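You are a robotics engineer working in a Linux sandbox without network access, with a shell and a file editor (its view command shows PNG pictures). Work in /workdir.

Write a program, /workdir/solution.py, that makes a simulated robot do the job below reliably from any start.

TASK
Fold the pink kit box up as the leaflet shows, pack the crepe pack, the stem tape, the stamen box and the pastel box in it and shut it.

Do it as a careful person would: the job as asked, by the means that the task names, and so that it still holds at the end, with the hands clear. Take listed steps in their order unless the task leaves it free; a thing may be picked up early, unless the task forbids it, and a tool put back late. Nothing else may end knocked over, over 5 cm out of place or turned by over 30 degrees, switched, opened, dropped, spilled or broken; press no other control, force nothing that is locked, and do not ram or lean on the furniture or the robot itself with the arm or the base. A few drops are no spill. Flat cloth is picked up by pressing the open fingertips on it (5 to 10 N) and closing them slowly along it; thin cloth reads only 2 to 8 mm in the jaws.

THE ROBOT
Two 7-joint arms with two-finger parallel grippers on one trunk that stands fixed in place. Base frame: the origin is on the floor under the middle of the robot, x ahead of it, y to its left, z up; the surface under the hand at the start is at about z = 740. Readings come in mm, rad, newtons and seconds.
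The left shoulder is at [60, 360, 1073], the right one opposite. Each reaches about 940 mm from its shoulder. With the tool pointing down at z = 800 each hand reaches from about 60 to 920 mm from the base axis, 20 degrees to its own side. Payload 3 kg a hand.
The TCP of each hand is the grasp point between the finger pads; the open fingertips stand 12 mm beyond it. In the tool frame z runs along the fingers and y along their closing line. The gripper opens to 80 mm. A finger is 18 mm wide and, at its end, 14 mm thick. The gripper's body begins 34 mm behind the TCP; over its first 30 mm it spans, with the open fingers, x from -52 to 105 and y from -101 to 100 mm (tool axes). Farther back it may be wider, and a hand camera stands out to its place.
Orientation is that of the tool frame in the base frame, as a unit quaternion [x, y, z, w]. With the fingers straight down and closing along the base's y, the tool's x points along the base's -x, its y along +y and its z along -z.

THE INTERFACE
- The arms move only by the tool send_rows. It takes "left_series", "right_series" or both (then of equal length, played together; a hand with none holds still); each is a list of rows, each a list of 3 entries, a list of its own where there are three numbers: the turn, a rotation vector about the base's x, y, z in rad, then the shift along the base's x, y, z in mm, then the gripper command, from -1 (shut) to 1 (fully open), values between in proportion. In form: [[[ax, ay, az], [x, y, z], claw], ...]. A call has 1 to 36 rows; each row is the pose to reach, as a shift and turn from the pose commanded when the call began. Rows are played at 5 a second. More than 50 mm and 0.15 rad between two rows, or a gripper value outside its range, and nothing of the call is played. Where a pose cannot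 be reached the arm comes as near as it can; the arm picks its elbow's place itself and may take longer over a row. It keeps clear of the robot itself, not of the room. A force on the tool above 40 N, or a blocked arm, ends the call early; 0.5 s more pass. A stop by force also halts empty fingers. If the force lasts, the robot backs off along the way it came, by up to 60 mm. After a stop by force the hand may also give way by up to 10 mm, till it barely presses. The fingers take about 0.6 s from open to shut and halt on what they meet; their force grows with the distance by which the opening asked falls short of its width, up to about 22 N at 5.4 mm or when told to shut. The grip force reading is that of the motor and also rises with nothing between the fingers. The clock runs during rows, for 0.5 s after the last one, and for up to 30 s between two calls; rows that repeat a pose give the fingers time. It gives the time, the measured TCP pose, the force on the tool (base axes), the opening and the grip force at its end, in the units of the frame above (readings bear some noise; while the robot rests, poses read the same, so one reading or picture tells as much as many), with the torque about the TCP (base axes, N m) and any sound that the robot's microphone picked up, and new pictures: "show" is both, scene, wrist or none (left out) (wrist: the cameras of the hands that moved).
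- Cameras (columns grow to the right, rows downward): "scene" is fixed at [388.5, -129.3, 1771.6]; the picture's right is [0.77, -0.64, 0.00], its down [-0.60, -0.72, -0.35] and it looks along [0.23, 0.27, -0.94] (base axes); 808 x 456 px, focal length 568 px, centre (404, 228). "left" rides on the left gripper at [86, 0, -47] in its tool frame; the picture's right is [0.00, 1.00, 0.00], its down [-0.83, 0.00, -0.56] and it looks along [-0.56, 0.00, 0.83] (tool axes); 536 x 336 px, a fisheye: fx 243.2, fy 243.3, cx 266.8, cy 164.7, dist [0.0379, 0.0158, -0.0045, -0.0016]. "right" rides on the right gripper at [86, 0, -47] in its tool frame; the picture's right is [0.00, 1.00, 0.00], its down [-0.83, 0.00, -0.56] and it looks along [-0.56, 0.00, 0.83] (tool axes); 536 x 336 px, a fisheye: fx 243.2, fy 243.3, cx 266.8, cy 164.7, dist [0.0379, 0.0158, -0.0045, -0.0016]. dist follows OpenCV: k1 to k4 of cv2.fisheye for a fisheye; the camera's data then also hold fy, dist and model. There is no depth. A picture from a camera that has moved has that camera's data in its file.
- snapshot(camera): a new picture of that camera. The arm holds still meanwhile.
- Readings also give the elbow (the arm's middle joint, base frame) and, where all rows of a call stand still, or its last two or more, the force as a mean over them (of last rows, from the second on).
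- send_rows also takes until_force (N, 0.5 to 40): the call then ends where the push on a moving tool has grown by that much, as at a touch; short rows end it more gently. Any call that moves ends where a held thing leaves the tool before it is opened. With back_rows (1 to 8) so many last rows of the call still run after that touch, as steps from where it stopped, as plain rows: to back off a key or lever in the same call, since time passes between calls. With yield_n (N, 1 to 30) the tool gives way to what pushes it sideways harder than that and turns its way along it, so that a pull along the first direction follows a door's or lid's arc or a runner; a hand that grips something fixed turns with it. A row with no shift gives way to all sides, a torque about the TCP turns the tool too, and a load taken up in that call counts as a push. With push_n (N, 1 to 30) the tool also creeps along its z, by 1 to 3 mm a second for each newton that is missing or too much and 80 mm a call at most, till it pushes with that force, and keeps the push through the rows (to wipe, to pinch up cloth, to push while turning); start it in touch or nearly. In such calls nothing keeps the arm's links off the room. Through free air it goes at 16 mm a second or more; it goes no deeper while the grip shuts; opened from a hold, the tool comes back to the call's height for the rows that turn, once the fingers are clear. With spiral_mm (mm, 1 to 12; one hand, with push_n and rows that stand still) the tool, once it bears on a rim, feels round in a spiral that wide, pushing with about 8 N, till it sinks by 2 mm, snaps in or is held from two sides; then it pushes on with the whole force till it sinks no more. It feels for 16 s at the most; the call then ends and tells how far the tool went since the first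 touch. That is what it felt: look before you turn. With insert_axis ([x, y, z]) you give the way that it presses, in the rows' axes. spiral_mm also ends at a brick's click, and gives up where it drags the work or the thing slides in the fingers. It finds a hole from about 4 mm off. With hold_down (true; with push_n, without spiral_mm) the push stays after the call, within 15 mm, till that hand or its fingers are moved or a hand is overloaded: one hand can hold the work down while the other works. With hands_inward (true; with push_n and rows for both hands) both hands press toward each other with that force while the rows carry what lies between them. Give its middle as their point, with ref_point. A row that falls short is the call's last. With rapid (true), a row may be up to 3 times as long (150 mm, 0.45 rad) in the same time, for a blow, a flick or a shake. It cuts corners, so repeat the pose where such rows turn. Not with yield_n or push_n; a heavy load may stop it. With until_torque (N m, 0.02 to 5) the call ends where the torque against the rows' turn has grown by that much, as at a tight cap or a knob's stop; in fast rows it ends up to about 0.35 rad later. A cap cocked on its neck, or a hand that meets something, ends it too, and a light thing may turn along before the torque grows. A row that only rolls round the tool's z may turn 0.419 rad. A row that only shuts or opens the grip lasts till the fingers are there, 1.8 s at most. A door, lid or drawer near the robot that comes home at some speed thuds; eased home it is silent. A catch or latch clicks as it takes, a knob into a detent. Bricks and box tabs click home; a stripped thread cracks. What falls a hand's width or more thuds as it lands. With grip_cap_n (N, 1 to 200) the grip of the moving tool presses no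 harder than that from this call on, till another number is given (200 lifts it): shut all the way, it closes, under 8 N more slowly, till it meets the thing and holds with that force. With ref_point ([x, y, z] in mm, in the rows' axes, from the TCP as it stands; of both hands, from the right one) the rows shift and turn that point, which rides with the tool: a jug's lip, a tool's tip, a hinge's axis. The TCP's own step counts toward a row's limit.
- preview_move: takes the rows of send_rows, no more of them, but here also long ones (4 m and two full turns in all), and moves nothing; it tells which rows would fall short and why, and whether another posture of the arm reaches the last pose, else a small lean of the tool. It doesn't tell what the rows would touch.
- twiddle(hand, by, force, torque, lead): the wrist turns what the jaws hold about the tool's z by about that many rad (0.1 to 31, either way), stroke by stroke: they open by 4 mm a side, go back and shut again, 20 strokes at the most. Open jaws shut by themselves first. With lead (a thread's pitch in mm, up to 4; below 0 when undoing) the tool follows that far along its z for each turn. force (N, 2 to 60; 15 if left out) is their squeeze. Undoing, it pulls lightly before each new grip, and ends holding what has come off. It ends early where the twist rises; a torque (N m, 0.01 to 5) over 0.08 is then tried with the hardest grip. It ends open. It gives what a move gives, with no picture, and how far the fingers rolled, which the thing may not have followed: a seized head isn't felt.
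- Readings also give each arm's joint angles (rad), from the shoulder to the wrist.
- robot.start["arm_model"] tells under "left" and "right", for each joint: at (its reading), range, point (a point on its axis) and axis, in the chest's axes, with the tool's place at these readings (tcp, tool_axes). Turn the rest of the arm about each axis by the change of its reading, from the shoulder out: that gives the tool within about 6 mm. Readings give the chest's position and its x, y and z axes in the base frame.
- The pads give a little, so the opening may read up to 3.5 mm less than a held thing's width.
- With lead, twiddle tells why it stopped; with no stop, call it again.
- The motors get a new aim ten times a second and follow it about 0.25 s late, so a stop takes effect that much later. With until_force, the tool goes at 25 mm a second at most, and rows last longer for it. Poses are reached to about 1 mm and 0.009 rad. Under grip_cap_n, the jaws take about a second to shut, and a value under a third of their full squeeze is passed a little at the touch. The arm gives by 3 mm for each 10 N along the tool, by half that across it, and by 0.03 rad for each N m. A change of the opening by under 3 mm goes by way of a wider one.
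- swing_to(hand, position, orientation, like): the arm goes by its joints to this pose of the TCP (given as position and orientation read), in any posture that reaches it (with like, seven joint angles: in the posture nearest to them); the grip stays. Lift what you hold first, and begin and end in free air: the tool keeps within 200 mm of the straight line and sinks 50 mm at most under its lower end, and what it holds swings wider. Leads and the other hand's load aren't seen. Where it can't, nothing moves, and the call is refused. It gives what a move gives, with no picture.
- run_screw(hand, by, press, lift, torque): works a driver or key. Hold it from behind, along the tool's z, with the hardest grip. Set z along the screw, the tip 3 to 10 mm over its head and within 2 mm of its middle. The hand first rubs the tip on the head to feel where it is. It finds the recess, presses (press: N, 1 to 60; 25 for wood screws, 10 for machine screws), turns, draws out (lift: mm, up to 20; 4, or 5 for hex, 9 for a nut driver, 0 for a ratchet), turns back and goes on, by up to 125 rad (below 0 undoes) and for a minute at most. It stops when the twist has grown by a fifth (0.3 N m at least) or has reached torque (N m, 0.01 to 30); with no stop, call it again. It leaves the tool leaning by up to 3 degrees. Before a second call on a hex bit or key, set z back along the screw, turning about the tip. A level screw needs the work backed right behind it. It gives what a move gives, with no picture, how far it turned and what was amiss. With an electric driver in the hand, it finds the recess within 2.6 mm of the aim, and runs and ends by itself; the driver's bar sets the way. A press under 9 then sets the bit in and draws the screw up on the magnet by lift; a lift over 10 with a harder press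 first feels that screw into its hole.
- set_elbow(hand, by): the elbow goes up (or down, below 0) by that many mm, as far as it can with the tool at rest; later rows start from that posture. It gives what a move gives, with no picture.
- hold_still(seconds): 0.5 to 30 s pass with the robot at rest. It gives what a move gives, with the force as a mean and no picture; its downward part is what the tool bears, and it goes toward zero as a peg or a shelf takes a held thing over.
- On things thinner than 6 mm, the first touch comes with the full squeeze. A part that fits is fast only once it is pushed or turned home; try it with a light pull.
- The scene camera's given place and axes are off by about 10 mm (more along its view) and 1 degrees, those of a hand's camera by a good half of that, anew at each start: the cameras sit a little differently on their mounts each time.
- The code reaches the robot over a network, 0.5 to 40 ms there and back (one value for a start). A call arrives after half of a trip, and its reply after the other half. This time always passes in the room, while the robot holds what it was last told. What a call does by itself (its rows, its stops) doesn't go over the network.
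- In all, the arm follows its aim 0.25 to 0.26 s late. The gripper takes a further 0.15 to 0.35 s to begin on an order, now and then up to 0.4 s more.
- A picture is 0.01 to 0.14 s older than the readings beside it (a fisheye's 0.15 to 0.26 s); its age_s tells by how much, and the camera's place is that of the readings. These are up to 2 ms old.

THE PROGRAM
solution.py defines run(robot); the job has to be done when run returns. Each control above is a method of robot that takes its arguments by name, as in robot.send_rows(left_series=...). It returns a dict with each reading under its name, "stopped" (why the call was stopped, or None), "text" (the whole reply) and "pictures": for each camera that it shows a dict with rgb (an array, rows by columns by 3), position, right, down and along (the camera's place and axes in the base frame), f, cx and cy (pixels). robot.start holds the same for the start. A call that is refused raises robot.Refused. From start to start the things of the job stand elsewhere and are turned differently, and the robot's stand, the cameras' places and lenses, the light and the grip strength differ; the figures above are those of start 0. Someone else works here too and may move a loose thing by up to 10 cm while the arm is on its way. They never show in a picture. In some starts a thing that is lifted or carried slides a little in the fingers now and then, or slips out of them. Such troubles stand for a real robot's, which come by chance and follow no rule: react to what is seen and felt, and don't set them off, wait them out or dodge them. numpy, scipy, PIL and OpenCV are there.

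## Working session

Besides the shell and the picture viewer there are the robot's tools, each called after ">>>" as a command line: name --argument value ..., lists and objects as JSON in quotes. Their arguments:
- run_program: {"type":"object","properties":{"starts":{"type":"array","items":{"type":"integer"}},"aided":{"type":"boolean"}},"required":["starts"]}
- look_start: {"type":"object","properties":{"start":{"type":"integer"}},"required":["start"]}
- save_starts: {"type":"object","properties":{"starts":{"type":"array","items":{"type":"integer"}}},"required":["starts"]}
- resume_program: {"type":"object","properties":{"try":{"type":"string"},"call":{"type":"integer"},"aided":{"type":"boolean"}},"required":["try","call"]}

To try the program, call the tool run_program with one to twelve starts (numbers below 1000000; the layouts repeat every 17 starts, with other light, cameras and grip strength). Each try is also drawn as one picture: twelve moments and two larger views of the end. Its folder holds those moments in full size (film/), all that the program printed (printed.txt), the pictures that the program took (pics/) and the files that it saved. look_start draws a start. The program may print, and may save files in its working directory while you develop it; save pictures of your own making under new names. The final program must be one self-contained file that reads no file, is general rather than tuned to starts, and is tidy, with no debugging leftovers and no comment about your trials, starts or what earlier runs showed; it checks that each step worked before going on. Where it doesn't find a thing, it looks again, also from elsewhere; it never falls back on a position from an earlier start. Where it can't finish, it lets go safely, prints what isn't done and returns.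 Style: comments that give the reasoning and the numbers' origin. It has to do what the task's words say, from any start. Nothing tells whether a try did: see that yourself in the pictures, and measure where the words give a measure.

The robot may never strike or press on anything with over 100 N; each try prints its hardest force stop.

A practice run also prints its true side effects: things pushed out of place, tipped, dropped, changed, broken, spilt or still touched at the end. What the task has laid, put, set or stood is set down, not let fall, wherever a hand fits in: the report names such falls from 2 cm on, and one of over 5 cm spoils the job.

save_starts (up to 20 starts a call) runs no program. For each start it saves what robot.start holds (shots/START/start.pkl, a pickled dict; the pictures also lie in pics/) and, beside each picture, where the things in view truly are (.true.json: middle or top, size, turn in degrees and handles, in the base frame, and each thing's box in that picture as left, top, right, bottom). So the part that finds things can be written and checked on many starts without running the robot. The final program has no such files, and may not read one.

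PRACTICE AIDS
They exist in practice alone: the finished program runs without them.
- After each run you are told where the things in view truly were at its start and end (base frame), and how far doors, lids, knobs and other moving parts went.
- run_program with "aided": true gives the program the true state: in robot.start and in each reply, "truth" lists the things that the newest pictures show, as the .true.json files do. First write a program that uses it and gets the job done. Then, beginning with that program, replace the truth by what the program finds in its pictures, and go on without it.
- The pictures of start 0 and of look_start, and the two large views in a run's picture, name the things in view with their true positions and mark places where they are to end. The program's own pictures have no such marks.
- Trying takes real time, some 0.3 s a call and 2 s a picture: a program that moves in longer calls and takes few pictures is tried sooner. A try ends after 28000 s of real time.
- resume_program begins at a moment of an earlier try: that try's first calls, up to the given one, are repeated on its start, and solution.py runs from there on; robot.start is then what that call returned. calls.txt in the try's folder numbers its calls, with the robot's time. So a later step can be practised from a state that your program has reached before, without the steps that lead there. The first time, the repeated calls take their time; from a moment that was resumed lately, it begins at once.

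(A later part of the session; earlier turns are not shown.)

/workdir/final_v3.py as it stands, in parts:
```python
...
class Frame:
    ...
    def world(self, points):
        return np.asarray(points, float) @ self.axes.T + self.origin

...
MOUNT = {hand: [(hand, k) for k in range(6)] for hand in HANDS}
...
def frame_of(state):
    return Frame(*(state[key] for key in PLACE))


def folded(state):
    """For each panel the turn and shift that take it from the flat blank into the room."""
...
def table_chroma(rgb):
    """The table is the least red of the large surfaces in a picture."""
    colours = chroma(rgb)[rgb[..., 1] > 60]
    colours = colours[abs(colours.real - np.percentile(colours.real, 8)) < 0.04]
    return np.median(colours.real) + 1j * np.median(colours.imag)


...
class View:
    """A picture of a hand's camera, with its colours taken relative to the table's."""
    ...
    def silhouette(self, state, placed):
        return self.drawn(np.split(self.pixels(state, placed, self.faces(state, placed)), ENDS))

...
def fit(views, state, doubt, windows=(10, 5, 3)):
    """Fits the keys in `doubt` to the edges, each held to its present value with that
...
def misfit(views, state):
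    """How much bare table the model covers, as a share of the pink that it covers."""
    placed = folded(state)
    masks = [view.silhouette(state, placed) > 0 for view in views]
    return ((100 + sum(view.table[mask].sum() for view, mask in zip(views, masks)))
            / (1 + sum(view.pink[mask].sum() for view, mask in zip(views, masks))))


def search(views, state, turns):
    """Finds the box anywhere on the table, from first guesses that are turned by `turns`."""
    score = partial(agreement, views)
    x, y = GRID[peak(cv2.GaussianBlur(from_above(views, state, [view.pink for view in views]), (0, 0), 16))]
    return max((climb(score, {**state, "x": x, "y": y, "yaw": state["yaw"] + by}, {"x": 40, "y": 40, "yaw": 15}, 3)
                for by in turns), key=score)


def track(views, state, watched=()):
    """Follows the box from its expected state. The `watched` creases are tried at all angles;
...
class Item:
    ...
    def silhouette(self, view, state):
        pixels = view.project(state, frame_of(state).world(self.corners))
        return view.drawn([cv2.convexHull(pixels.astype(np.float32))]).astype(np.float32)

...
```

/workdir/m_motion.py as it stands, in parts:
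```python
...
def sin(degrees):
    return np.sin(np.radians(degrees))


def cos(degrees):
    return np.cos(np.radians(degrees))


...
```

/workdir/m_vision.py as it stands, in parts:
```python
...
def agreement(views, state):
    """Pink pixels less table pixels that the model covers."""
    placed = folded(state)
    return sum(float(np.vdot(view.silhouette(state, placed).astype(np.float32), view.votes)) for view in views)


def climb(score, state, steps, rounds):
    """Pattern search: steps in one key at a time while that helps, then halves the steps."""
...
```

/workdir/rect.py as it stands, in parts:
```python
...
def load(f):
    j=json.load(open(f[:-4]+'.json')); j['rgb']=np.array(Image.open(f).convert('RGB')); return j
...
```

```bash
cd /workdir && sed -n 800,1232p solution.py
```

```text
        if self.state["right side"] > 70:
            self.slide_box(place)
        else:
            self.slide_blank(place.world(MIDDLE)[:2], place.yaw, 12)

    def slide_blank(self, middle, yaw, slack):
        def missing():
            return middle - self.box.world(MIDDLE)[:2], 0 if yaw is None else wrap(yaw - self.box.yaw)

        def there():
            shift, spin = missing()
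            return norm(shift) < slack and abs(spin) < slack / 3

        def attempt():
            # The card follows three quarters of the fingers' way, and turns 54 mm from its middle.
            shift, spin = missing()
            spin = np.clip(spin / 0.75, -40, 40)
            shift = shift / 0.75 + self.box.axes[:2, 0] * 54 * np.radians(spin)
            self.stroke(shift * 110 / max(110, norm(shift)), spin)
        self.until(there, attempt, self.look, tries=14)

    def stroke(self, shift, spin):
        """Both hands press on the flat blank with about 10 N, and slide and turn it. However it
        lies, there is card 118 mm round the point between them."""
        centre = within_reach(RIGHT, self.box.world((0, 15, 0)), 0, 860)

        def pad(hand, t, height=CARD / 2):
            frame = Frame(*centre + shift * t, 5 + spin * (t - 0.5))
            return frame.pose((0, 118 * SIDE_OF[hand], height), down(100 * SIDE_OF[hand], 15), 40)
        self.arms.travel({hand: pad(hand, 0, 12) for hand in HANDS})
        self.arms.together({hand: pad(hand, 0) for hand in HANDS}, step=2, rest=1)
        self.arms.together({hand: [pad(hand, t) for t in np.linspace(0.2, 1, 5)] for hand in HANDS}, step=4, rest=1)

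    def slide_box(self, goal):
        """The left hand takes the right wall and slides the box over the table."""
        def attempt():
            start = self.box
            shift, spin = goal.origin - start.origin, wrap(goal.yaw - start.yaw)
            grips = [Frame(*(start.origin + shift * t)[:2], start.yaw + spin * t).pose((91.5, 10, 28), down(90), 40)
                     for t in np.linspace(0, 1, 6)]
            self.hover({LEFT: grips[0], RIGHT: ASIDE[RIGHT]})
            self.pinch({LEFT: grips[0]})
            self.arms.move(LEFT, [grip.opened(0).shifted((0, 0, 1)) for grip in grips], step=8, rest=2)
            self.state.update(zip(PLACE, (*goal.origin[:2], goal.yaw)))
        self.until(partial(self.lies_at, goal, 18), attempt, self.look)

    # ---- creases. An attempt enters the angles that it expects; the look after it measures them.

    def hold(self, hand, pose):
        """Presses the box on the table with 22 N, whose friction stands a push of 10 N on an edge.
        The arm gives way at 2.7 N/mm along the tool and 4 across, so one correction sets the force."""
        arms = self.arms
        arms.move(hand, pose.shifted((0, 0, 10)), step=20)
        arms.move(hand, pose.shifted((0, 0, -5)), step=2, rest=3)
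        wrong = arms.force(hand) - vec(0, 0, 22)
        arms.move(hand, arms.aim[hand].shifted(np.clip(wrong / vec(4, 4, 2.7), -6, 6)), step=2, rest=3)
        if arms.force(hand)[2] < 12:
            raise Trouble("the holding hand finds nothing to press on")

    def pinch(self, poses):
        """Comes down over standing panels with open fingers and shuts them on the card."""
        self.arms.together(poses, step=10)
        self.arms.together({hand: pose.opened(0) for hand, pose in poses.items()}, rest=3)
        if not all(0.8 < self.arms.measured(hand).gap < 3 * CARD for hand in poses):
            raise Trouble("the fingers do not hold the card")

    def flank(self, flap, reach, height, lean=0, swivel=0, roll=0, finger=0):
        """The pose with the flanks of both fingertips toward a flap, `reach` beyond its crease.
        With `finger` (1 or -1) that holds for the outer corner of one fingertip."""
        frame = Frame(*self.box.world(flap.crease)[:2], self.box.yaw + flap.out)
        aside = finger * (flap.gap / 2 + 12)
        pose = frame.pose((reach, aside, height), down(swivel, lean, roll), flap.gap, (-FLANK, -aside, TIP))
        return Pose(pose.place, pose.axes @ rz(180 * flap.camera_in), pose.gap)

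    def push_on(self, hand, flap):
        """The force on a hand, with x pointing out from the flap's crease."""
        return self.arms.force(hand) @ rz(self.box.yaw + flap.out)

    def take_up(self, hand, flap, angle):
        """The other hand holds the box down, and this one pries the flap up if it lies flat."""
        self.bring_to(flap.place)
        x, y, camera, lean = flap.holder
        holder = self.box.pose((x, y, CARD), down(camera, lean), 80)
        self.hover({hand: self.flank(flap, flap.width + 12, 0), OTHER[hand]: holder})
        self.hold(OTHER[hand], holder)
        if self.state[flap.name] < 15:
            self.pry(hand, flap, angle)

    def meet_edge(self, hand, flap):
        """One fingertip comes against the cut edge and pushes on it with 6 to 10 N. It hovers at
        under half the card's thickness, so that it does not drag. Gives its reach and height."""
        arms, corner, low = self.arms, partial(self.flank, flap, swivel=4, finger=1), 1.3
        arms.move(hand, corner(flap.width + 12, 9), step=20)
        arms.move(hand, corner(flap.width + 5, low + 1.5), step=1.5, rest=3)
        low -= np.clip(arms.measured(hand).place[2] - arms.aim[hand].place[2], -1.5, 1.5)
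        arms.move(hand, corner(flap.width + 3.5, low), step=0.7, rest=1)
        reach = flap.width - 3.5
        for _ in range(4):
            arms.move(hand, corner(reach, low), step=0.7, rest=3)
            push = self.push_on(hand, flap) @ (1, 0, -0.4)   # less what is mere friction on the table
            if push > 6:
                return reach - 0.5, low
            reach -= (9.5 - push) / 3   # arm and card give way at 3 N/mm
        raise Trouble(f"the edge of the {flap.name} is not felt")

    def pry(self, hand, flap, angle):
        """No finger fits under flat card. So one fingertip lifts its edge by friction. The other,
        which stays low, takes over with its tip well below the edge, and raises the flap."""
        arms, width, lift = self.arms, flap.width, 6.5
        reach, low = self.meet_edge(hand, flap)
        rolled = partial(self.flank, flap, reach, roll=np.degrees(lift / (flap.gap + 24)))
        arms.move(hand, rolled(low + lift, swivel=4, finger=1), step=1.5, rest=1)
        arms.move(hand, [rolled(low, swivel=swivel, finger=-1) for swivel in (0, -4)], step=3)
        arc = [self.flank(flap, (reach + 2.5) * cos(a), width * sin(a) - 7, flap.lean_at(a), -4 * (a < 25), finger=-1)
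               for a in np.linspace(15, angle, 6)]
        arms.move(hand, arc, step=3, rest=3)
        if self.push_on(hand, flap)[0] < 1:   # a bent crease pushes back with 3 N or more
            raise Trouble(f"the {flap.name} does not come up")
        arms.move(hand, self.flank(flap, width + 8, width * sin(angle) - 4), step=8)

    def fold(self, hand, flap):
        """Bends a flap far past its angle and keeps it there, so that it springs back to it."""
        arms, width, radius, half = self.arms, flap.width, flap.width - 10, CARD / 2
        # The flanks push on the flap's edge up to 60 degrees, then the tips on its face.
        way = [(width + 6, 7, 0), (width - 3, 7, 0)]
        way += [(width * cos(a) + half, width * sin(a) - 10, flap.lean_at(a)) for a in (40, 60)]
        way += [(radius * cos(a) + half * sin(a), half + radius * sin(a) - half * cos(a) + flap.thickness * a / 180,
                 flap.lean_at(a)) for a in np.linspace(75, flap.bend, 8)]

        def attempt():
            self.take_up(hand, flap, 50)
            path = [self.flank(flap, *point) for point in way]
            arms.move(hand, path, step=6, rest=3)
            arms.wait(15)
            arms.move(hand, path[:4:-1] + [self.flank(flap, width + 6, radius + 5, flap.lean)], step=8)
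            self.state[flap.name] = flap.rest
            # Panels on its ends meet the table on the way and bend back a little.
            self.state.update({name: -5 for name, panel in PANELS.items() if panel.parent == flap.name})
        self.until(lambda: self.state[flap.name] > flap.rest - 12, attempt, partial(self.look, flap.name))

    def fold_ear(self, hand, end, name):
        """A push on an ear would tip its wall in. So it is pinched and twisted about its upright
        crease, 41 mm from it, while the other hand holds the far wall."""
        arms, side = self.arms, SIDE_OF[hand]

        def grip(angle, gap=0):
            along, wall = vec(-side * sin(angle), end * cos(angle), 0), ry(4 * side)   # it rests at 86 degrees
            return self.box.pose(vec(side * 91.5, end * 78.2, 0) + wall @ (41 * along + vec(0, 0, 35)),
                                 wall @ down(bearing(-along), 8), gap)

        def attempt():
            self.bring_to(TRAY_PLACE)
            grips = {hand: grip(self.state[name], 44),
                     OTHER[hand]: self.box.pose((-side * 91.5, -end * 55, 33), down(end * 90, -10), 40)}
            self.hover(grips)
            self.pinch(grips)
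            arms.move(hand, [grip(angle) for angle in np.linspace(self.state[name], 148, 11)], step=14, rest=3)
            arms.wait(8)
            arms.move(hand, [grip(angle) for angle in np.linspace(148, 90, 5)], step=14, rest=3)
            arms.together({each: arms.aim[each].opened(30) for each in HANDS}, rest=1)
            self.state[name] = 85
        # The front and the back wall press the ears the rest of the way in.
        self.until(lambda: self.state[name] > 68, attempt, partial(self.look, name))

    # ---- the double front wall

    def straddle(self, height, roll, gap, outside=1):
        """The left hand over the front wall, with one fingertip at `height` and `outside` of its crease."""
        return self.box.pose((0, -81.5 - outside, height), rx(roll) @ down(0, -8), gap, (0, gap / 2, TIP))

    def stand_front_up(self):
        """The outer finger stays steep and rises more slowly than the wall's edge, or it would
        lift the box. Then the hand rolls, which brings the other finger over the inner wall."""
        self.arms.travel({LEFT: self.straddle(23, 20, 80, 55)}, height=100)
        way = ((23, 20, 43), (33, 18, 27), (37, 16, 14), (38, 16, 1), (39, 42, 1))
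        self.arms.move(LEFT, [self.straddle(height, roll, 80, out) for height, roll, out in way], step=5, rest=3)
        self.arms.wait(10)

    def roll_front_in(self):
        """The inner finger rolls the inner wall down over the ears, and squeezes it to the wall."""
        arms, clicks = self.arms, self.arms.clicks

        def squeeze(height, roll):
            return self.straddle(height, roll, arms.measured(LEFT).gap).opened(0)
        for gap in (60, 50, 42):
            arms.move(LEFT, self.straddle(39, 42, gap), rest=3)
        way = ((39, 28), (38, 18), (36, 9), (33, 0), (25, 0))
        arms.move(LEFT, [self.straddle(height, roll, 42) for height, roll in way], step=4, rest=1)
        for pose in (self.straddle(19, 0, 36), self.straddle(14, 0, 30), self.straddle(13, 0, 24).opened(0)):
            arms.move(LEFT, pose, step=2, rest=3)
        # The two tabs are 3 mm longer than there is room; rocking walks them to their slots.
        for height, roll in ((15, -6), (13, 6)) * 14:
            if arms.clicks >= clicks + 2:
                break
            arms.move(LEFT, squeeze(height, roll), step=4, rest=3)
        arms.move(LEFT, squeeze(15, 0), step=4, rest=1)

    def lock_front(self):
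        """It is locked once the tabs have clicked and the wall stays up by itself."""
        arms, clicks = self.arms, self.arms.clicks

        def attempt():
            self.take_up(LEFT, FRONT, 70)
            self.state.update({"front wall": 90, "wall top": 85, "inner wall": 95})
            self.stand_front_up()
            try:
                self.roll_front_in()
            finally:   # card that has not locked would wedge between the fingers
                arms.move(LEFT, arms.aim[LEFT].opened(80), rest=2)
        self.until(lambda: arms.clicks > clicks and self.state["front wall"] > 80,
                   attempt, partial(self.look, "front wall"))

    # ---- the items

    def beside_walls(self, place):
        """Whether the hand's body, 100 mm to each side, may stand over the folded box."""
        return self.state["front wall"] > 80 and norm(self.box.local(place)[:2]) < 200

    def usable(self, pose):
        """The right wrist, 210 mm behind the TCP, reaches 300 to 785 mm from the shoulder, and its
        last joint cannot turn the camera 30 to 60 degrees to the left of the arm. The hand must
        hardly stand out over the table's edge, as a chair's back or a wall may rise there."""
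        arm = (pose.place - 210 * pose.axes[:, 2])[:2] - SHOULDER[RIGHT]
        return (300 < norm(arm) < 785 and abs(wrap(bearing(pose.axes[:, 0]) - bearing(arm) - 45)) > 28
                and least(self.chart.from_edge, pose.place + HAND_OUTLINE @ pose.axes.T) > -25)

    def crowding(self, pose):
        """The mm that a grasp lacks of 6 between the fingers and anything, and of 25 between
        the hand and large things. The box's walls count most, as they do not slide aside."""
        fingers = [(x, side * (pose.gap / 2 + y), 0) for x in (-12, 0, 12) for y in (4, 18) for side in (1, -1)]
        fingers, hand = (pose.place + points @ pose.axes.T for points in (np.array(fingers), HAND_OUTLINE))
        lack = max(0, 6 - self.chart.room(fingers, 15)) + max(0, 25 - self.chart.room(hand, 75))
        if self.beside_walls(pose.place):
            lack += 3 * max(0, 8 - np.max(abs(self.box.local(fingers)[:, :2]) - WALLS, axis=1).min())
        return lack

    def grasps(self, item):
        """The usable grasps, the clearest first, each with whether it fits into the box:
        across the item, and with only the lean that lifts the camera over the walls."""
        options, height = [], GRASP + CARD * self.beside_walls(item.frame.origin)
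        for camera, lean, play in product(range(0, 360, 15 if item.round else 90), (-4, -20, 12), (24, 12)):
            span = item.length if camera % 180 else item.width
            point = item.off_middle * cos(camera), 0, height
            pose = item.frame.pose(point, down(camera, lean), min(80, span + play))
            if span < 72 and self.usable(pose):
                cost = self.crowding(pose) + 8 * (span > item.width) + 8 * (lean != -4) + 2 * (play < 24)
                options.append((cost, pose, span == item.width and lean == -4))
        return [option[1:] for option in sorted(options, key=lambda option: option[0])]

    def holds(self):
        return self.arms.measured(RIGHT).gap > 12   # no item is under 16 mm, and the pads give 3.5

    def pick(self, item, pose):
        """Looks at the item from just above, corrects the grasp by what it sees, and takes it."""
        arms, aimed = self.arms, item.frame
        arms.travel({RIGHT: pose.shifted(-75 * pose.axes[:, 2]), LEFT: ASIDE[LEFT]}, HIGH)
        seen = item.find(self.views(RIGHT), self.state, disc(aimed.origin, item.length))
        twist = wrap(seen.yaw - aimed.yaw, 180) if seen and not item.round else 0
        if not seen or norm(seen.origin - aimed.origin) > 20 or abs(twist) > 12:
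            raise Trouble(f"the {item.name} is not where it was seen")
        pose = Pose(seen.origin + rz(twist) @ (pose.place - aimed.origin), rz(twist) @ pose.axes, pose.gap)
        if arms.move(RIGHT, [pose.shifted(-30 * pose.axes[:, 2]), pose], step=10, until_force=6):
            item.blocked_at = seen
            raise Trouble(f"the hand meets something beside the {item.name}")
        arms.move(RIGHT, pose.opened(0), rest=3)
        if not self.holds():
            raise Trouble(f"the {item.name} is not between the fingers")

    def set_down(self, item, pose, height):
        """Carries the item at that height and lowers it till it bears. It may come to rest
        on another item, but not on a wall."""
        arms = self.arms
        arms.travel({RIGHT: pose.raised(height)}, height, step=25)
        if not self.holds():
            raise Trouble(f"the {item.name} has slipped out")
        arms.move(RIGHT, pose.shifted((0, 0, -1.5)), step=4, until_force=3)
        if arms.measured(RIGHT).place[2] > pose.place[2] + 20:
            raise Trouble(f"the {item.name} does not go down")

    def nudge(self, top, way):
        """Draws an item along with shut fingertips, which press on its top with about 5 N."""
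        arms = self.arms
        arms.travel({RIGHT: top.raised(LOW), LEFT: ASIDE[LEFT]}, HIGH)
        if arms.move(RIGHT, top.shifted((0, 0, -5)), step=3, until_force=3):
            pressed = arms.aim[RIGHT].shifted((0, 0, -2))
            arms.move(RIGHT, [pressed, pressed.shifted((*way, 0))], step=2, rest=1)

    def draw_out(self, item, spot):
        """Nudges an item up to 70 mm toward a spot, with the fingertips' lower edge on its middle."""
        tops = [item.frame.pose((0, 0, item.height), down(camera, lean), 0, (-FLANK, 0, TIP))
                for lean, camera in product((-4, -20, -35), range(0, 360, 15))]
        top = min(filter(self.usable, tops), key=self.crowding, default=None)
        if not top:
            raise Trouble(f"the {item.name} is out of reach")
        way = spot - item.frame.origin[:2]
        self.nudge(top, way * 70 / max(70, norm(way)))

    def shift(self, item, into_box):
        """Takes an item into the box, or else to a free spot where it can be grasped anew.
        One that no grasp gets at is only drawn toward that spot."""
        grasps, spot = self.grasps(item), self.chart.free_spot(*(LATE_PARKING if into_box else PARKING))
        blocked, item.blocked_at = item.blocked_at, None
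        if not grasps or (blocked and norm(blocked.origin - item.frame.origin) < 15):
            self.draw_out(item, spot)
            return
        pose, fits = grasps[0]
        self.pick(item, pose)
        parked = ROOM.pose((*spot, GRASP), rz(270 - bearing(pose.axes[:, 0])) @ pose.axes, 0)
        x, y, camera = item.spot
        try:
            if into_box and fits:
                self.set_down(item, self.box.pose((x, y, CARD + GRASP), down(camera, -4), 0), LOW)
            else:   # 35 mm clear the other items
                self.set_down(item, parked, LOW if self.beside_walls(pose.place) else 35)
        except Trouble:
            if self.holds():
                self.set_down(item, parked, LOW)
            raise

    def pack(self, item):
        def inside():   # and out of the way of the wings and the flap
            corners = self.box.local(item.frame.world(item.corners))[:, :2]
            return np.all((corners > (-86, -70)) & (corners < (86, 82)))

        def attempt():
            if np.all(abs(self.box.local(item.frame.origin)[:2]) < WALLS):   # by a wall no finger fits beside it
                inward = rz(bearing(self.box.origin - item.frame.origin))[:2, 0]
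                top = *item.frame.origin[:2] + FLANK * inward, CARD + item.height
                self.nudge(ROOM.pose(top, down(self.box.yaw + 180, -4), 0), 20 * inward)
            else:
                self.bring_to(LID_PLACE)
                self.shift(item, True)
        self.until(inside, attempt, self.survey, tries=10)
        self.items.remove(item)

    # ---- the lid. The first 90 degrees of its angle stand the back wall up, the second 90 bring it down.

    def on_lid(self, angle, radius):
        """The left fingertips on the lid's outside, `radius` from its crease; the back wall is 51 mm high."""
        half = CARD / 2
        radius, height = (radius + 51, half) if angle <= 90 else (radius, half + 51)
        return self.flank(LID, radius * cos(angle) + half * sin(angle),
                          height + radius * sin(angle) - half * cos(angle), 27)

    def astride(self, angle, reach, depth=28):
        """One fingertip on the lid, the other by the right wing: `depth` below the lid and `reach`
        from its middle. The hand leans back by 35 degrees, so that its body stays behind the lid."""
        on_lid, on_wing = (vec(0, 81.5, 52.5) + rx(angle) @ vec(x, 110, z) for x, z in ((50, -4), (reach, depth)))
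        gap = norm(on_wing - on_lid)
        y = (on_wing - on_lid) / gap
        x = np.cross(y, -vec(0, sin(35), cos(35)))
        x /= norm(x)
        return self.box.pose((on_lid + on_wing) / 2, np.c_[x, y, np.cross(x, y)], gap)

    def lift_lid(self):
        """The right hand holds the front wall down. The left swings a flat lid up by its right wing
        till it stays high enough to get behind it, and then pushes it upright."""
        arms = self.arms

        def swing(angle, gap=0):
            wing = vec(0, 81.5, CARD / 2) + rx(angle) @ vec(86, 150 + 2 * (angle > 0), 27)
            return self.box.pose(wing, rx(angle) @ down(90, 22), gap)
        holder = self.box.pose((0, -79, 54), down(-90, 40), 80, (FLANK, 0, TIP))
        flat = self.state["back wall"] < 18
        if flat:
            self.hover({LEFT: swing(0, 76), RIGHT: holder})
        else:
            arms.travel({RIGHT: holder.raised(LOW)})
        self.hold(RIGHT, holder)
        self.state.update({"back wall": 90, "lid": 90, "right wing": 88, "left wing": 92, "flap": 88})
        if flat:
            self.pinch({LEFT: swing(0, 76)})
            arms.move(LEFT, [swing(angle) for angle in np.linspace(8, 70, 6)], step=8, rest=3)
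            arms.wait(10)
            arms.move(LEFT, [swing(55), swing(40)], step=8, rest=3)
            arms.move(LEFT, swing(40, 76), rest=1)
            arms.move(LEFT, swing(40, 76).shifted(-35 * swing(40).axes[:, 2]))
        # Wall and lid together are 204 mm long. The flanks push on their edge, then the tips on the lid.
        arms.travel({LEFT: self.flank(LID, 222, 62, 27)}, height=190)
        arc = [self.flank(LID, 204 * cos(a) - 9, 204 * sin(a) - 18, 27) for a in (25, 40, 55, 65)]
        arms.move(LEFT, arc + [self.on_lid(78, 125), self.on_lid(90, 120)], step=7, rest=3)

    def lower_lid(self):
        """The left wing finds its own way in; one finger guides the right one past its wall."""
        arms = self.arms
        arms.move(LEFT, [self.astride(100, 120, -4), self.astride(110, 116), self.astride(122, 116)], step=8, rest=3)
        for angle, reach in ((122, 100), (122, 85), (130, 85), (140, 85), (152, 85), (152, 105)):
            arms.move(LEFT, self.astride(angle, reach), step=4, rest=3)
        arms.move(LEFT, [self.astride(152, 105, -4), self.on_lid(152, 90)], step=8, rest=3)

    def tuck_lid(self):
        """At 160 degrees the flap's edge is just over the front wall. The right hand bends it in
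        behind the wall's 10 mm, and the left presses the lid home till the creases have set."""
        arms = self.arms

        def before_flap(reach, height=74):
            return self.box.pose((0, -81.5 - reach, height), down(-90, 40), 50, (-FLANK, 0, TIP))
        arms.move(RIGHT, [before_flap(-8), before_flap(10)], step=4, rest=2)
        arms.move(LEFT, self.on_lid(160, 88), step=4, rest=3)
        arms.move(RIGHT, before_flap(-13, 72), step=3, rest=3)
        if arms.move(LEFT, self.on_lid(167, 90), step=1.5, rest=3, until_force=15):
            raise Trouble("the flap does not go in")
        arms.move(RIGHT, before_flap(50, 80), step=8)
        arms.move(LEFT, self.on_lid(177, 90), step=2, rest=3, until_force=15)
        arms.wait(15)

    def shut(self):
        """The lid stays down by itself only with the wings and the flap inside."""
        def attempt():
            self.bring_to(LID_PLACE)
            self.lift_lid()
            self.lower_lid()
            self.tuck_lid()
        self.until(lambda: self.state["back wall"] + self.state["lid"] > 176,
                   attempt, partial(self.look, "lid", "back wall", "lid"))


def run(robot):
    job = Job(robot)
    steps = list(job.steps())
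    for index, (_, step) in enumerate(steps):
        try:
            step()
        except (Trouble, robot.Refused) as trouble:
            print(f"Stopped: {trouble}. Not done: {'; '.join(name for name, _ in steps[index:])}.")
            break
    else:
        print("The box is folded, packed and shut.")
    try:
        job.let_go()
        job.arms.travel(ASIDE, HIGH)
    except (Trouble, robot.Refused) as trouble:
        print(f"The hands could not go aside: {trouble}.")
```

```bash
cd /workdir && ls runs/062_start127/pics | head -20; ls runs/062_start127/pics | wc -l; head -30 runs/062_start127/calls.txt; cat dev.py; cat mk.py; cat rep.py; cat tr.sh st.sh
```

```text
000_left.json
000_left.png
000_right.json
000_right.png
000_scene.json
000_scene.png
006_left.json
006_left.png
007_right.json
007_right.png
011_left.json
011_left.png
015_left.json
015_left.png
018_left.json
018_left.png
022_left.json
022_left.png
026_right.json
026_right.png
262
1 3.6 s send_rows
2 4.7 s swing_to
3 6.1 s swing_to
4 7.1 s hold_still
5 7.2 s snapshot
6 7.2 s snapshot
7 12.4 s send_rows
8 13.4 s hold_still
9 13.4 s snapshot
10 16.4 s send_rows
11 17.4 s hold_still
12 17.4 s snapshot
13 21.0 s send_rows
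14 22.1 s hold_still
15 22.1 s snapshot
16 25.7 s send_rows
17 26.7 s hold_still
18 26.7 s snapshot
19 31.2 s send_rows
20 32.2 s hold_still
21 32.2 s snapshot
22 34.6 s send_rows
23 35.6 s hold_still
24 35.7 s snapshot
25 39.2 s send_rows
26 40.2 s hold_still
27 40.3 s snapshot
28 43.8 s send_rows
29 44.9 s hold_still
30 44.9 s snapshot


import sys,pickle,time,traceback
DROP={}
LOG=open('log.txt','w')
def log(*a):
    print(*[str(np.round(np.asarray(x,float),1).tolist()).replace(' ','') if isinstance(x,(np.ndarray,float,np.floating)) else x for x in a],file=LOG,flush=True)
ab=lambda n:''.join(w[0] for w in n.split())
class Counted:
    def __init__(s,r,n): s.r,s.n,s.start,s.Refused,s.TT=r,n,r.start,r.Refused,{}; s.eat(r.start)
    def eat(s,o):
        s.TT.update({t['name'].replace('pink kit box ','').replace('lid wing','wing').replace('lid flap','flap'):t for t in o.get('truth',[])})
        for c,p in o.get('pictures',{}).items(): p['n']=s.n
    def __getattr__(s,k):
        def f(**a):
            o=getattr(s.r,k)(**a); s.n+=1; s.eat(o)
            if 'left the tool' in (o.get('stopped') or ''): log('!!',s.n,o['stopped'][:70])
            return o
        return f
class Dev(Job):
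    def __init__(s,robot):
        super().__init__(robot); s.old=[]; s.rec=[]
        tg=s.arms.together
        def t(paths,*a,**k):
            f=sys._getframe(1); how=f.f_code.co_name
            while f.f_code.co_name in('move','travel','rise','go'): f=f.f_back
            try: r=tg(paths,*a,**k)
            except Trouble as e:
                s.note('!!',f,paths); log('!!',[l[45:230] for l in s.arms.now['text'].split('\n') if not l.startswith(('left_','right_','time','chest','left joints','right joints','truth','stops so'))],*[np.array(s.arms.now[h+'_joint angles']) for h in paths]); raise
            if how not in('travel','rise','go') and f.f_code.co_name!='let_go': s.note('  ',f,paths)
            return r
        s.arms.together=t
        sg=s.arms.straighten
        def straighten():
            a=s.arms; J=lambda:[vec(*a.now[h+'_joint angles'])[[0,1,2,6]] for h in HANDS]+[a.measured(h).place-a.aim[h].place for h in HANDS]; b=J(); t=a.now['time']; sg(); log('J',s.robot.n,*b,'>',*J(),a.now['time']-t)
        s.arms.straighten=straighten
    def true(s):
        T=s.robot.TT
        if 'pink kit box' not in T: return ''
        b=T['pink kit box']; p=[ab(n)+'=%.0f'%t['now'] for n,t in sorted(T.items()) if abs(t.get('now',0))>.9]; old,s.old=s.old,p
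        return ' '.join([*(str(int(v)) for v in [*b['centre'],b['yaw'],b.get('tilt',0)]),'|',*[w for w in p if w not in old],*[w.split('=')[0]+'=0' for w in old if w.split('=')[0] not in [q.split('=')[0] for q in p]]])
    def note(s,pre,f,hs):
        a=s.arms
        log(pre,s.robot.n,'%s:%d'%(f.f_code.co_name,f.f_lineno),*[x for h in hs for x in (h[0].upper(),s.box.local(a.measured(h).place+12*a.measured(h).axes[:,2]),'F',a.force(h)@s.box.axes,'g%.1f'%a.now[h+'_opening'])],s.true(),*[l[:60] for l in a.now['text'].split('\n') if not l.startswith(('left','right','time','chest','truth','stop'))],(a.now['stopped'] or '')[:50])
    def until(s,done,attempt,look,**k):
        def at():
            try: attempt()
            except Trouble as e: log('!! attempt:',s.robot.n,str(e)[:70]); raise
        return super().until(done,at,look,**k)
    def set_down(s,item,pose,height):
        if item.name in DROP and height==LOW:
            x,y,c=DROP.pop(item.name); s.arms.travel({RIGHT:s.box.pose((x,y,LOW),down(c,-4),0)},step=25); s.arms.move(RIGHT,s.arms.aim[RIGHT].opened(80),rest=3); s.arms.move(RIGHT,s.arms.aim[RIGHT].opened(0),rest=3)
        return super().set_down(item,pose,height)
    def seen(s,what,views,st):
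        T=s.robot.TT; b=T.get('pink kit box')
        log(what,s.robot.n,vec(*(st[k] for k in PLACE)),*(['d',vec(*(st[k] for k in PLACE))-[*b['centre'][:2],b['yaw']]] if b else []),'mis%.3f'%misfit(views,st),
            *[ab(n)+'=%.0f'%st[n]+('/%.0f'%T[n]['now'] if n in T else '') for n in PANELS if (abs(st[n]-T[n].get('now',0))>3.5 if n in T else abs(st[n]-s.shown.get(n,0))>3)])
        s.shown=dict(st)
    shown={}
def hook(j):
    global track,fit
    tr,ft,fd=track,fit,Item.find
    def track(views,state,*a,**k):
        st=tr(views,state,*a,**k); j.seen('V '+sys._getframe(1).f_code.co_name,views,st)
        j.rec.append(('track',[(v.hand,v.picture['n'],v.picture['position']) for v in views],dict(state),a,dict(st),dict(j.robot.TT))); return st
    def fit(views,state,doubt,*a):
        st=ft(views,state,doubt,*a)
        if sys._getframe(1).f_code.co_name=='calibrate':
            j.seen('V cal',views,st); log('V mount',vec(*(st[k]*(1 if k[1]<3 else 10) for k in MOUNT[views[0].hand])))
            j.rec.append(('cal',[(v.hand,v.picture['n'],v.picture['position']) for v in views],dict(state),(doubt,*a),dict(st),dict(j.robot.TT)))
        return st
    def find(it,views,state,region):
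        f=fd(it,views,state,region); t=j.robot.TT.get(it.name)
        log('I',j.robot.n,it.name,len(views),f and vec(*f.origin[:2],f.yaw),*(['d',vec(*(f.origin[:2]-t['centre'][:2]),0 if it.round else wrap(f.yaw-t['yaw'],180)),t['centre'][2]] if f and t else []))
        j.rec.append(('find',[(v.hand,v.picture['n'],v.picture['position']) for v in views],dict(state),it.name,f and (*f.origin[:2],f.yaw),dict(j.robot.TT))); return f
    Item.find=find
def run(robot):
    r=Counted(robot,SAVED['n'] if SAVED else 0); j=Dev(r); hook(j); marks={}
    if SAVED:
        j.state,j.table=SAVED['state'],SAVED['table']
    steps=list(j.steps()); k=-1
    try:
        for k,(name,step) in enumerate(steps):
            if not FIRST<=k<LAST: continue
            marks[k]=dict(n=r.n,state={a:float(b) for a,b in j.state.items()},table={a:complex(b) for a,b in j.table.items()})
            log('##',k,name,r.n,'t=%.0f'%j.arms.now['time'])
            if name.startswith(('pack','make')) and not j.chart: j.survey()
            step()
        else:
            log('## DONE',r.n,'t=%.0f'%j.arms.now['time'])
    except Trouble as e: log('## FAILED',k,e); print('FAILED',k,e)
    except Exception: log('## ERROR',traceback.format_exc()[-600:]); print('ERROR')
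    pickle.dump((marks,j.rec,j.table),open('rec.pkl','wb'))
    j.let_go(); j.arms.travel(ASIDE,height=HIGH)
# mk.py [last]            dev build from the beginning
# mk.py RUN first [last]  dev build resuming RUN at step first
# mk.py final
import sys,pickle,py_compile,glob
a=sys.argv[1:]; src=''.join(open('/workdir/'+f).read() for f in('m_motion.py','m_vision.py','m_sight.py','m_job.py'))
if a!=['final']:
    saved,first,last=None,0,99
    if a and '_' in a[0]:
        first=int(a[1]); saved=pickle.load(open(f'/workdir/runs/{a[0]}/rec.pkl','rb'))[0][first]; a=a[2:]; print('call',saved['n'])
    if a: last=int(a[0])
    src+=open('/workdir/dev.py').read()+f'SAVED={saved!r}\nFIRST,LAST={first},{last}\n'
open('/workdir/solution.py','w').write(src); py_compile.compile('/workdir/solution.py',doraise=True)
def rep(f,*pairs):
    s=open('/workdir/'+f).read()
    for a,b in zip(pairs[::2],pairs[1::2]):
        assert s.count(a)==1,(s.count(a),a); s=s.replace(a,b)
    open('/workdir/'+f,'w').write(s)
# troubles of runs with prefix $1
for d in /workdir/runs/$1*; do echo "== $(basename $d) $(grep '^##' $d/log.txt | tail -1)"; awk '/^## /{s=$2} /^!! (attempt|[0-9])/{print s": "$0}' $d/log.txt | cut -c1-${2:-125}; done
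# st.sh run step [pattern] : log lines of a step
awk -v k=$2 '/^## [0-9]/{s=$2} s==k' /workdir/runs/$1/log.txt | grep -E "${3:-.}" | sed -E 's/\.[0-9]([],])/\1/g; s/^ +//; s/attempt:/a/; s/stopped in row/STOP/' | cut -c1-${4:-120}
```

```bash
cd /workdir && cat runs/062_start127/pics/006_left.json; echo; python - <<'E'
import glob,json,numpy as np
T={int(l.split()[0]):l.split()[1] for l in open('runs/062_start127/calls.txt') if l[0].isdigit()}
out=[]
for f in sorted(glob.glob('runs/062_start127/pics/*.json')):
    j=json.load(open(f)); n=f.split('/')[-1][:-5]
    if 'scene' in n: continue
    out.append('%s:%s'%(n[:5],','.join(str(int(v)) for v in j['position'])))
print(' '.join(out))
E
```

```text
{"position": [520.3, 401.0, 1020.5], "right": [1.0, 0.002, 0.0007], "down": [0.0011, -0.7727, 0.6348], "along": [0.0017, -0.6348, -0.7727], "f": 243.2, "cx": 266.8, "cy": 164.7, "fy": 243.3, "dist": [0.0379, 0.0158, -0.0045, -0.0016], "model": "fisheye", "age_s": 0.209}
000_l:403,209,1100 000_r:527,-233,1043 006_l:520,401,1020 007_r:520,-1,1021 011_l:507,222,1049 015_l:402,57,930 018_l:534,355,929 022_l:682,433,928 026_r:450,169,1046 029_r:387,95,930 033_r:542,81,929 037_r:586,168,929 040_r:531,90,1048 044_r:685,-99,1050 048_r:541,-288,1049 051_r:499,-107,1049 060_l:576,435,1021 061_r:577,33,1021 075_l:575,436,1021 076_r:576,34,1021 090_l:498,490,1021 091_r:499,87,1020 105_l:470,496,1021 106_r:472,94,1021 119_l:468,491,1021 120_r:469,88,1021 133_l:470,496,1021 134_r:471,93,1021 146_l:477,500,1021 147_r:478,98,1021 160_l:469,500,1021 161_r:471,98,1021 164_l:388,210,1048 168_l:499,206,928 171_l:429,341,929 174_l:490,222,928 178_r:379,223,1050 181_r:439,180,928 184_r:452,116,929 188_r:408,220,930 191_l:498,488,876 216_l:452,434,1020 217_r:453,32,1021 221_r:542,-10,881 246_l:452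,433,1021 247_r:454,31,1021 250_l:487,321,868 266_l:453,435,1020 267_r:454,33,1021 270_r:558,149,868 286_l:455,431,1020 287_r:457,29,1021 290_l:545,322,869 305_l:455,430,1020 306_r:457,27,1021 309_r:507,146,868 325_l:456,431,1020 326_r:457,29,1021 329_l:647,244,879 354_l:458,431,1020 355_r:458,29,1021 358_l:594,242,877 395_l:456,431,1021 396_r:457,29,1021 400_l:423,322,879 408_l:456,431,1020 409_r:457,29,1020 412_l:422,320,878 420_l:457,431,1021 421_r:457,29,1021 424_l:424,321,879 433_l:456,431,1021 434_r:457,29,1021 437_l:422,320,879 445_l:456,432,1020 446_r:457,30,1021 449_l:422,320,878 457_l:456,432,1021 458_r:457,29,1021 461_l:422,321,878 470_l:457,432,1020 471_r:457,29,1021 479_l:457,432,1020 480_r:457,29,1021 483_l:421,318,876 494_l:571,394,1020 495_r:572,-7,1021 498_l:393,414,877 522_l:570,394,1020 523_r:572,-6,1021 526_r:439,-56,877 550_l:571,394,1020 551_r:572,-7,1021 554_l:535,282,877 562_l:570,394,1021 563_r:571,-7,1021 566_l:535,283,879 578_l:458,438,1021 579_r:459,36,1021 582_l:391,597,879 605_l:458,438,1020 606_r:459,35,1021 609_r:558,-171,886 619_r:473,101,1052 622_r:688,-101,1048 625_r:540,-289,1049 628_r:501,-107,1049 634_r:877,-69,904 644_r:470,100,1049 647_r:691,-101,1046 650_r:541,-287,1048 653_r:502,-107,1050 658_r:535,-78,887 669_r:473,100,1049 672_r:687,-98,1049 675_r:541,-289,1049 678_r:499,-108,1050 683_r:707,-94,888 693_r:472,101,1049 697_r:688,-102,1048 700_r:541,-287,1050 703_r:499,-110,1051 708_r:668,7,889 718_r:474,101,1047 721_r:688,-101,1047 724_r:541,-286,1050 727_r:503,-107,1048 732_l:496,511,842 770_l:459,437,1020 771_r:460,35,1021
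```

```bash
cd /workdir && cat > rp.py <<'E'
# offline replay helpers for final runs
import glob,json,numpy as np,cv2,importlib,sys
import final_v3 as S
def pics(run):
    out=[]
    for f in sorted(glob.glob(f'/workdir/runs/{run}/pics/*.json')):
        n=f.split('/')[-1][:-5]
        if 'scene' in n or n.startswith('000'): continue
        j=json.load(open(f)); j={k:(np.array(v) if isinstance(v,list) else v) for k,v in j.items()}
        j['rgb']=cv2.imread(f[:-5]+'.png')[...,::-1].copy(); j['n']=int(n.split('_')[0]); j['hand']=n.split('_')[1]
        out.append(j)
    return out
def draw(v,st,S=S):
    im=v.picture['rgb'][...,::-1].copy(); m=v.silhouette(st,S.folded(st))
    im[(m>0)&v.table]=(0,255,255); im[(m==0)&v.pink]=(255,0,0)
    cv2.drawContours(im,cv2.findContours(m,cv2.RETR_LIST,cv2.CHAIN_APPROX_NONE)[0],-1,(0,255,0),1)
    return im
E
python - <<'E'
from rp import *
P=pics('062_start127'); D={p['n']:p for p in P}
tab={'left':S.table_chroma(D[6]['rgb']),'right':S.table_chroma(D[7]['rgb'])}
V=lambda *ns:[S.View(D[n]['hand'],D[n],tab[D[n]['hand']]) for n in ns]
st=dict.fromkeys([*S.PLACE,*S.PANELS,*S.MOUNT['left'],*S.MOUNT['right']],0.0)
st=S.search(V(6,7),st,range(-135,225,45))
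def cal(st,ns):
    v=V(*ns); h=v[0].hand
    st=S.fit(v,st,{"x":30,"y":30,"yaw":10,**dict(zip(S.MOUNT[h],S.MOUNT_ERROR))},(20,10,5,3)); print('cal',S.misfit(v,st),np.round([st[k] for k in S.MOUNT[h]],1)); return st
st=cal(st,(11,15,18,22)); st=cal(st,(26,29,33,37))
st['yaw']=95; st=S.track(V(160,161),S.search(V(160,161),st,(0,)))
st=cal(st,(164,168,171,174)); st=cal(st,(178,181,184,188))
def look(st,n,upd,*w):
    st={**st,**upd}; v=V(n,n+1); st=S.track(v,st,w); print(n,np.round([st[k] for k in S.PLACE],1),round(S.misfit(v,st),3)); return st
st=look(st,216,{'right side':87,'right back ear':-5,'right front ear':-5},'right side')
st=look(st,246,{'left side':87,'left back ear':-5,'left front ear':-5},'left side')
for n,e in ((266,'right back ear'),(286,'left front ear'),(305,'right front ear'),(325,'left back ear')): st=look(st,n,{e:85},e)
st=look(st,354,{'wall top':90,'inner wall':-5},'wall top')
st=look(st,395,{"front wall": 90, "wall top": 85, "inner wall": 95},'front wall')
ims=[]
for h,n in ((400,408),(412,420),(424,433),(437,445),(449,457),(461,470),(483,479)):
    v=V(h); s2=S.track(v,st)
    print('  hover',h,round(S.misfit(v,st),3),round(S.misfit(v,s2),3),np.round([s2[k]-st[k] for k in S.PLACE],1),np.round(S.frame_of(s2).world(S.MIDDLE)-S.frame_of(st).world(S.MIDDLE),1))
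    if h==400: ims=[D[h]['rgb'][...,::-1],draw(v[0],st),draw(v[0],s2)]; print({k:round(st[k]) for k in S.PANELS})
    st=look(st,n,{})
cv2.imwrite('m.png',np.hstack(ims))
E
```

```text
cal 0.00044291252258415336 [ 6.3 -0.8  4.   0.6 -0.4 -0.7]
cal 0.0006082393031761009 [ 4.5  1.8 -1.7 -0.2 -0.2 -0.4]
cal 0.0003590935043575997 [ 6.3 -0.9  4.   0.5 -0.4 -0.7]
cal 0.0003917037153097397 [ 3.5  1.7 -1.4 -0.2 -0.4 -0.3]
216 [521.6 238.6  94.9] 0.001
246 [522.7 240.5  95.1] 0.001
266 [524.4 236.5  94.7] 0.001
286 [524.9 235.2  94.7] 0.001
305 [525.2 236.3  94.5] 0.001
325 [526.4 236.3  94.9] 0.001
354 [525.3 236.5  94.8] 0.001
395 [525.  236.9  94.8] 0.001
  hover 400 0.002 0.004 [-12.   -0.4  -0.1] [-12.   -0.3   0. ]
{'floor': 0, 'right side': 90, 'left side': 90, 'right back ear': 86, 'left back ear': 83, 'right front ear': 87, 'left front ear': 88, 'front wall': 90, 'wall top': 86, 'inner wall': 95, 'back wall': 0, 'lid': 0, 'right wing': 0, 'left wing': 0, 'flap': 0}
408 [525.3 236.8  94.8] 0.001
  hover 412 0.002 0.004 [-11.9  -1.1  -0.5] [-12.   -0.5   0. ]
420 [525.2 236.8  94.8] 0.001
  hover 424 0.002 0.004 [-14.9  -0.8  -0. ] [-14.9  -0.8   0. ]
433 [525.  236.9  94.8] 0.001
  hover 437 0.002 0.004 [-8.9 -1.  -0.5] [-9.  -0.3  0. ]
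445 [525.3 236.8  94.8] 0.001
  hover 449 0.002 0.004 [-8.9 -0.7 -0.4] [-9.  -0.2  0. ]
457 [525.2 237.   94.8] 0.001
  hover 461 0.002 0.004 [-12.   -0.7  -0.2] [-12.   -0.4   0. ]
470 [525.3 236.9  94.8] 0.001
  hover 483 0.002 0.004 [-9.  -0.6 -0.4] [-9.  -0.1  0. ]
479 [525.2 236.9  94.8] 0.001
```

View /workdir/m.png

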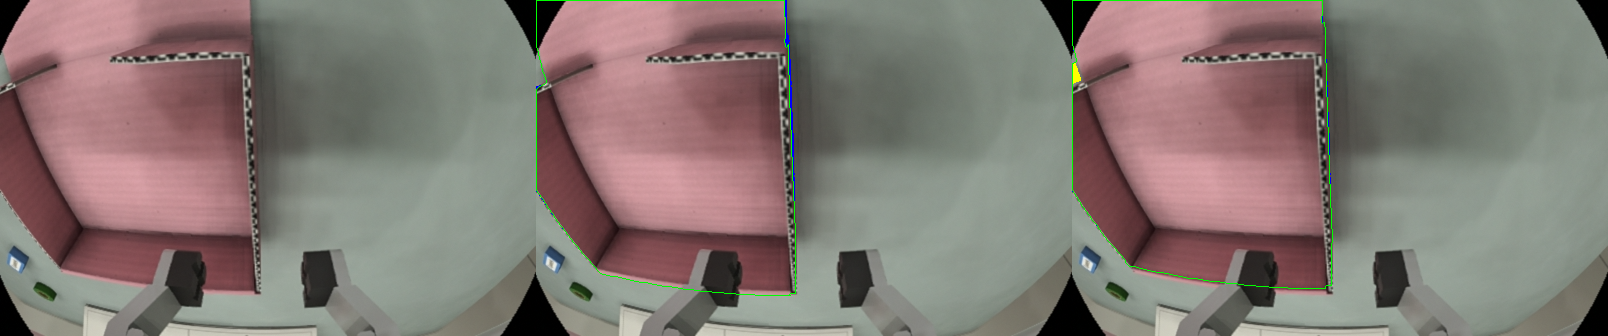

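```bash
cd /workdir && ls runs/*/rec.pkl | sed 's/runs\///; s/\/rec.pkl//' | tr '\n' ' '; echo; cat exp_stroke.py; nproc; for d in runs/05[1-9]*; do echo $d $(grep -c . $d/log.txt 2>/dev/null) $(wc -l < $d/calls.txt); done
```

```text
039_start2 040_start2 041_start0 041_start1 041_start10 041_start6 042_start0 042_start1 042_start10 042_start11 043_start0 043_start3 043_start4 043_start5 043_start7 043_start8 044_start4 045_start4 046_start12 046_start13 046_start14 046_start15 046_start16 046_start9 047_start17 047_start20 047_start27 048_start17 048_start20 048_start27 049_start17 051_start27 052_start105 052_start27 053_start27 056_start103 056_start108 057_start108 058_start17 059_start17 

def experiment(s):
    s.look(); s.slide_blank(TURNING_SPOT,None,30); s.slide_blank(TURNING_SPOT,30,30)
    for name,(cr,lr,cl,ll) in VARIANTS.items():
        out=[]
        for sign in(1,-1,1,-1):
            spin=40*sign; shift=(TURNING_SPOT-s.box.world(MIDDLE)[:2])/.75+s.box.axes[:2,0]*54*np.radians(spin)
            centre=s.box.world((0,15,0))[:2]; y0=s.box.yaw; n=0
            def pad(hand,t,height=CARD/2):
                return Frame(*centre+shift*t,5+spin*(t-.5)).pose((0,118*SIDE_OF[hand],height),down(cl,ll) if hand==LEFT else down(cr,lr),40)
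            try:
                s.arms.travel({h:pad(h,0,12) for h in HANDS})
                for t in(0,.25,.5,.75):
                    s.arms.together({h:pad(h,t) for h in HANDS},step=3,rest=1)
                    if s.arms.together({h:pad(h,t+.25) for h in HANDS},step=4,until_force=14): n+=1 if 'right hand' in s.arms.now['stopped'] else 10
            except Trouble as e: n=str(e)[:14]
            s.let_go(); s.look(); out.append((n,round(s.box.yaw-y0)))
        print(name,(cr,lr,cl,ll),out)
Job.make_room=experiment
2
runs/051_start27 80 588
runs/052_start105 84 255
runs/052_start27 90 279
runs/053_start27 298 590
runs/054_start108 669
runs/054_start109 611
runs/054_start110 590
runs/054_start111 572
runs/054_start112 589
runs/054_start113 555
runs/055_start108 651
runs/056_start103 317 612
runs/056_start108 328 654
runs/057_start108 38 741
runs/058_start17 63 618
runs/059_start17 28 520
```

```bash
cd /workdir && cat > hv.py <<'E'
# hover checks on recorded views: false alarms, and detection of synthetic moves
from rp import *
import pickle,os
from multiprocessing import Pool
from functools import partial
def cases(run):
    marks,rec,tab=pickle.load(open(f'runs/{run}/rec.pkl','rb')); P=pics(run); out=[]
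    for kind,vs,st,a,st2,TT in rec:
        if kind=='track' and len(vs)==1:
            h,n,pos=vs[0]; c=[p for p in P if p['hand']==h and np.linalg.norm(p['position']-pos)<0.15]
            if c and set(S.PANELS)<=set(st): out.append((run,min(c,key=lambda p:abs(p['n']-n)),tab[h],st))
    return out
def trk(v,st,cost):
    s=S.climb(lambda t:S.agreement(v,t)-cost*np.hypot(t['x']-st['x'],t['y']-st['y']),st,{"x":6,"y":6,"yaw":2},2)
    s=S.fit(v,s,{"x":5,"y":5,"yaw":2,**{n:3 for n in S.PANELS if s[n]}})
    return S.misfit(v,s),np.linalg.norm(S.frame_of(s).world(S.MIDDLE)-S.frame_of(st).world(S.MIDDLE))
def one(c):
    cv2.setNumThreads(1)
    run,p,t,st=c; v=[S.View(p['hand'],p,t)]; rng=np.random.default_rng(p['n']); r=[]
    sts=[st]
    for d in (15,30,70):
        a=rng.uniform(0,6.28); sts.append({**st,'x':st['x']+d*np.cos(a),'y':st['y']+d*np.sin(a)})
    return run,p['n'],[[trk(v,s,cost) for s in sts] for cost in COSTS]
COSTS=(0,20,40)
if __name__=='__main__':
    C=[c for r in sys.argv[1:] for c in cases(r)]; print(len(C))
    R=Pool(os.cpu_count()).map(one,C); pickle.dump(R,open('hv.pkl','wb'))
    A=np.array([r[2] for r in R])
    for i,cost in enumerate(COSTS):
        al=(A[:,i,:,0]>.04)|(A[:,i,:,1]>8)
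        print(cost,'alarms',al.mean(0).round(3),'largest shifts',np.sort(A[:,i,0,1])[-8:].round(1),'misfits',np.sort(A[:,i,0,0])[-5:].round(3))
E
echo ok
```

```text
ok
```

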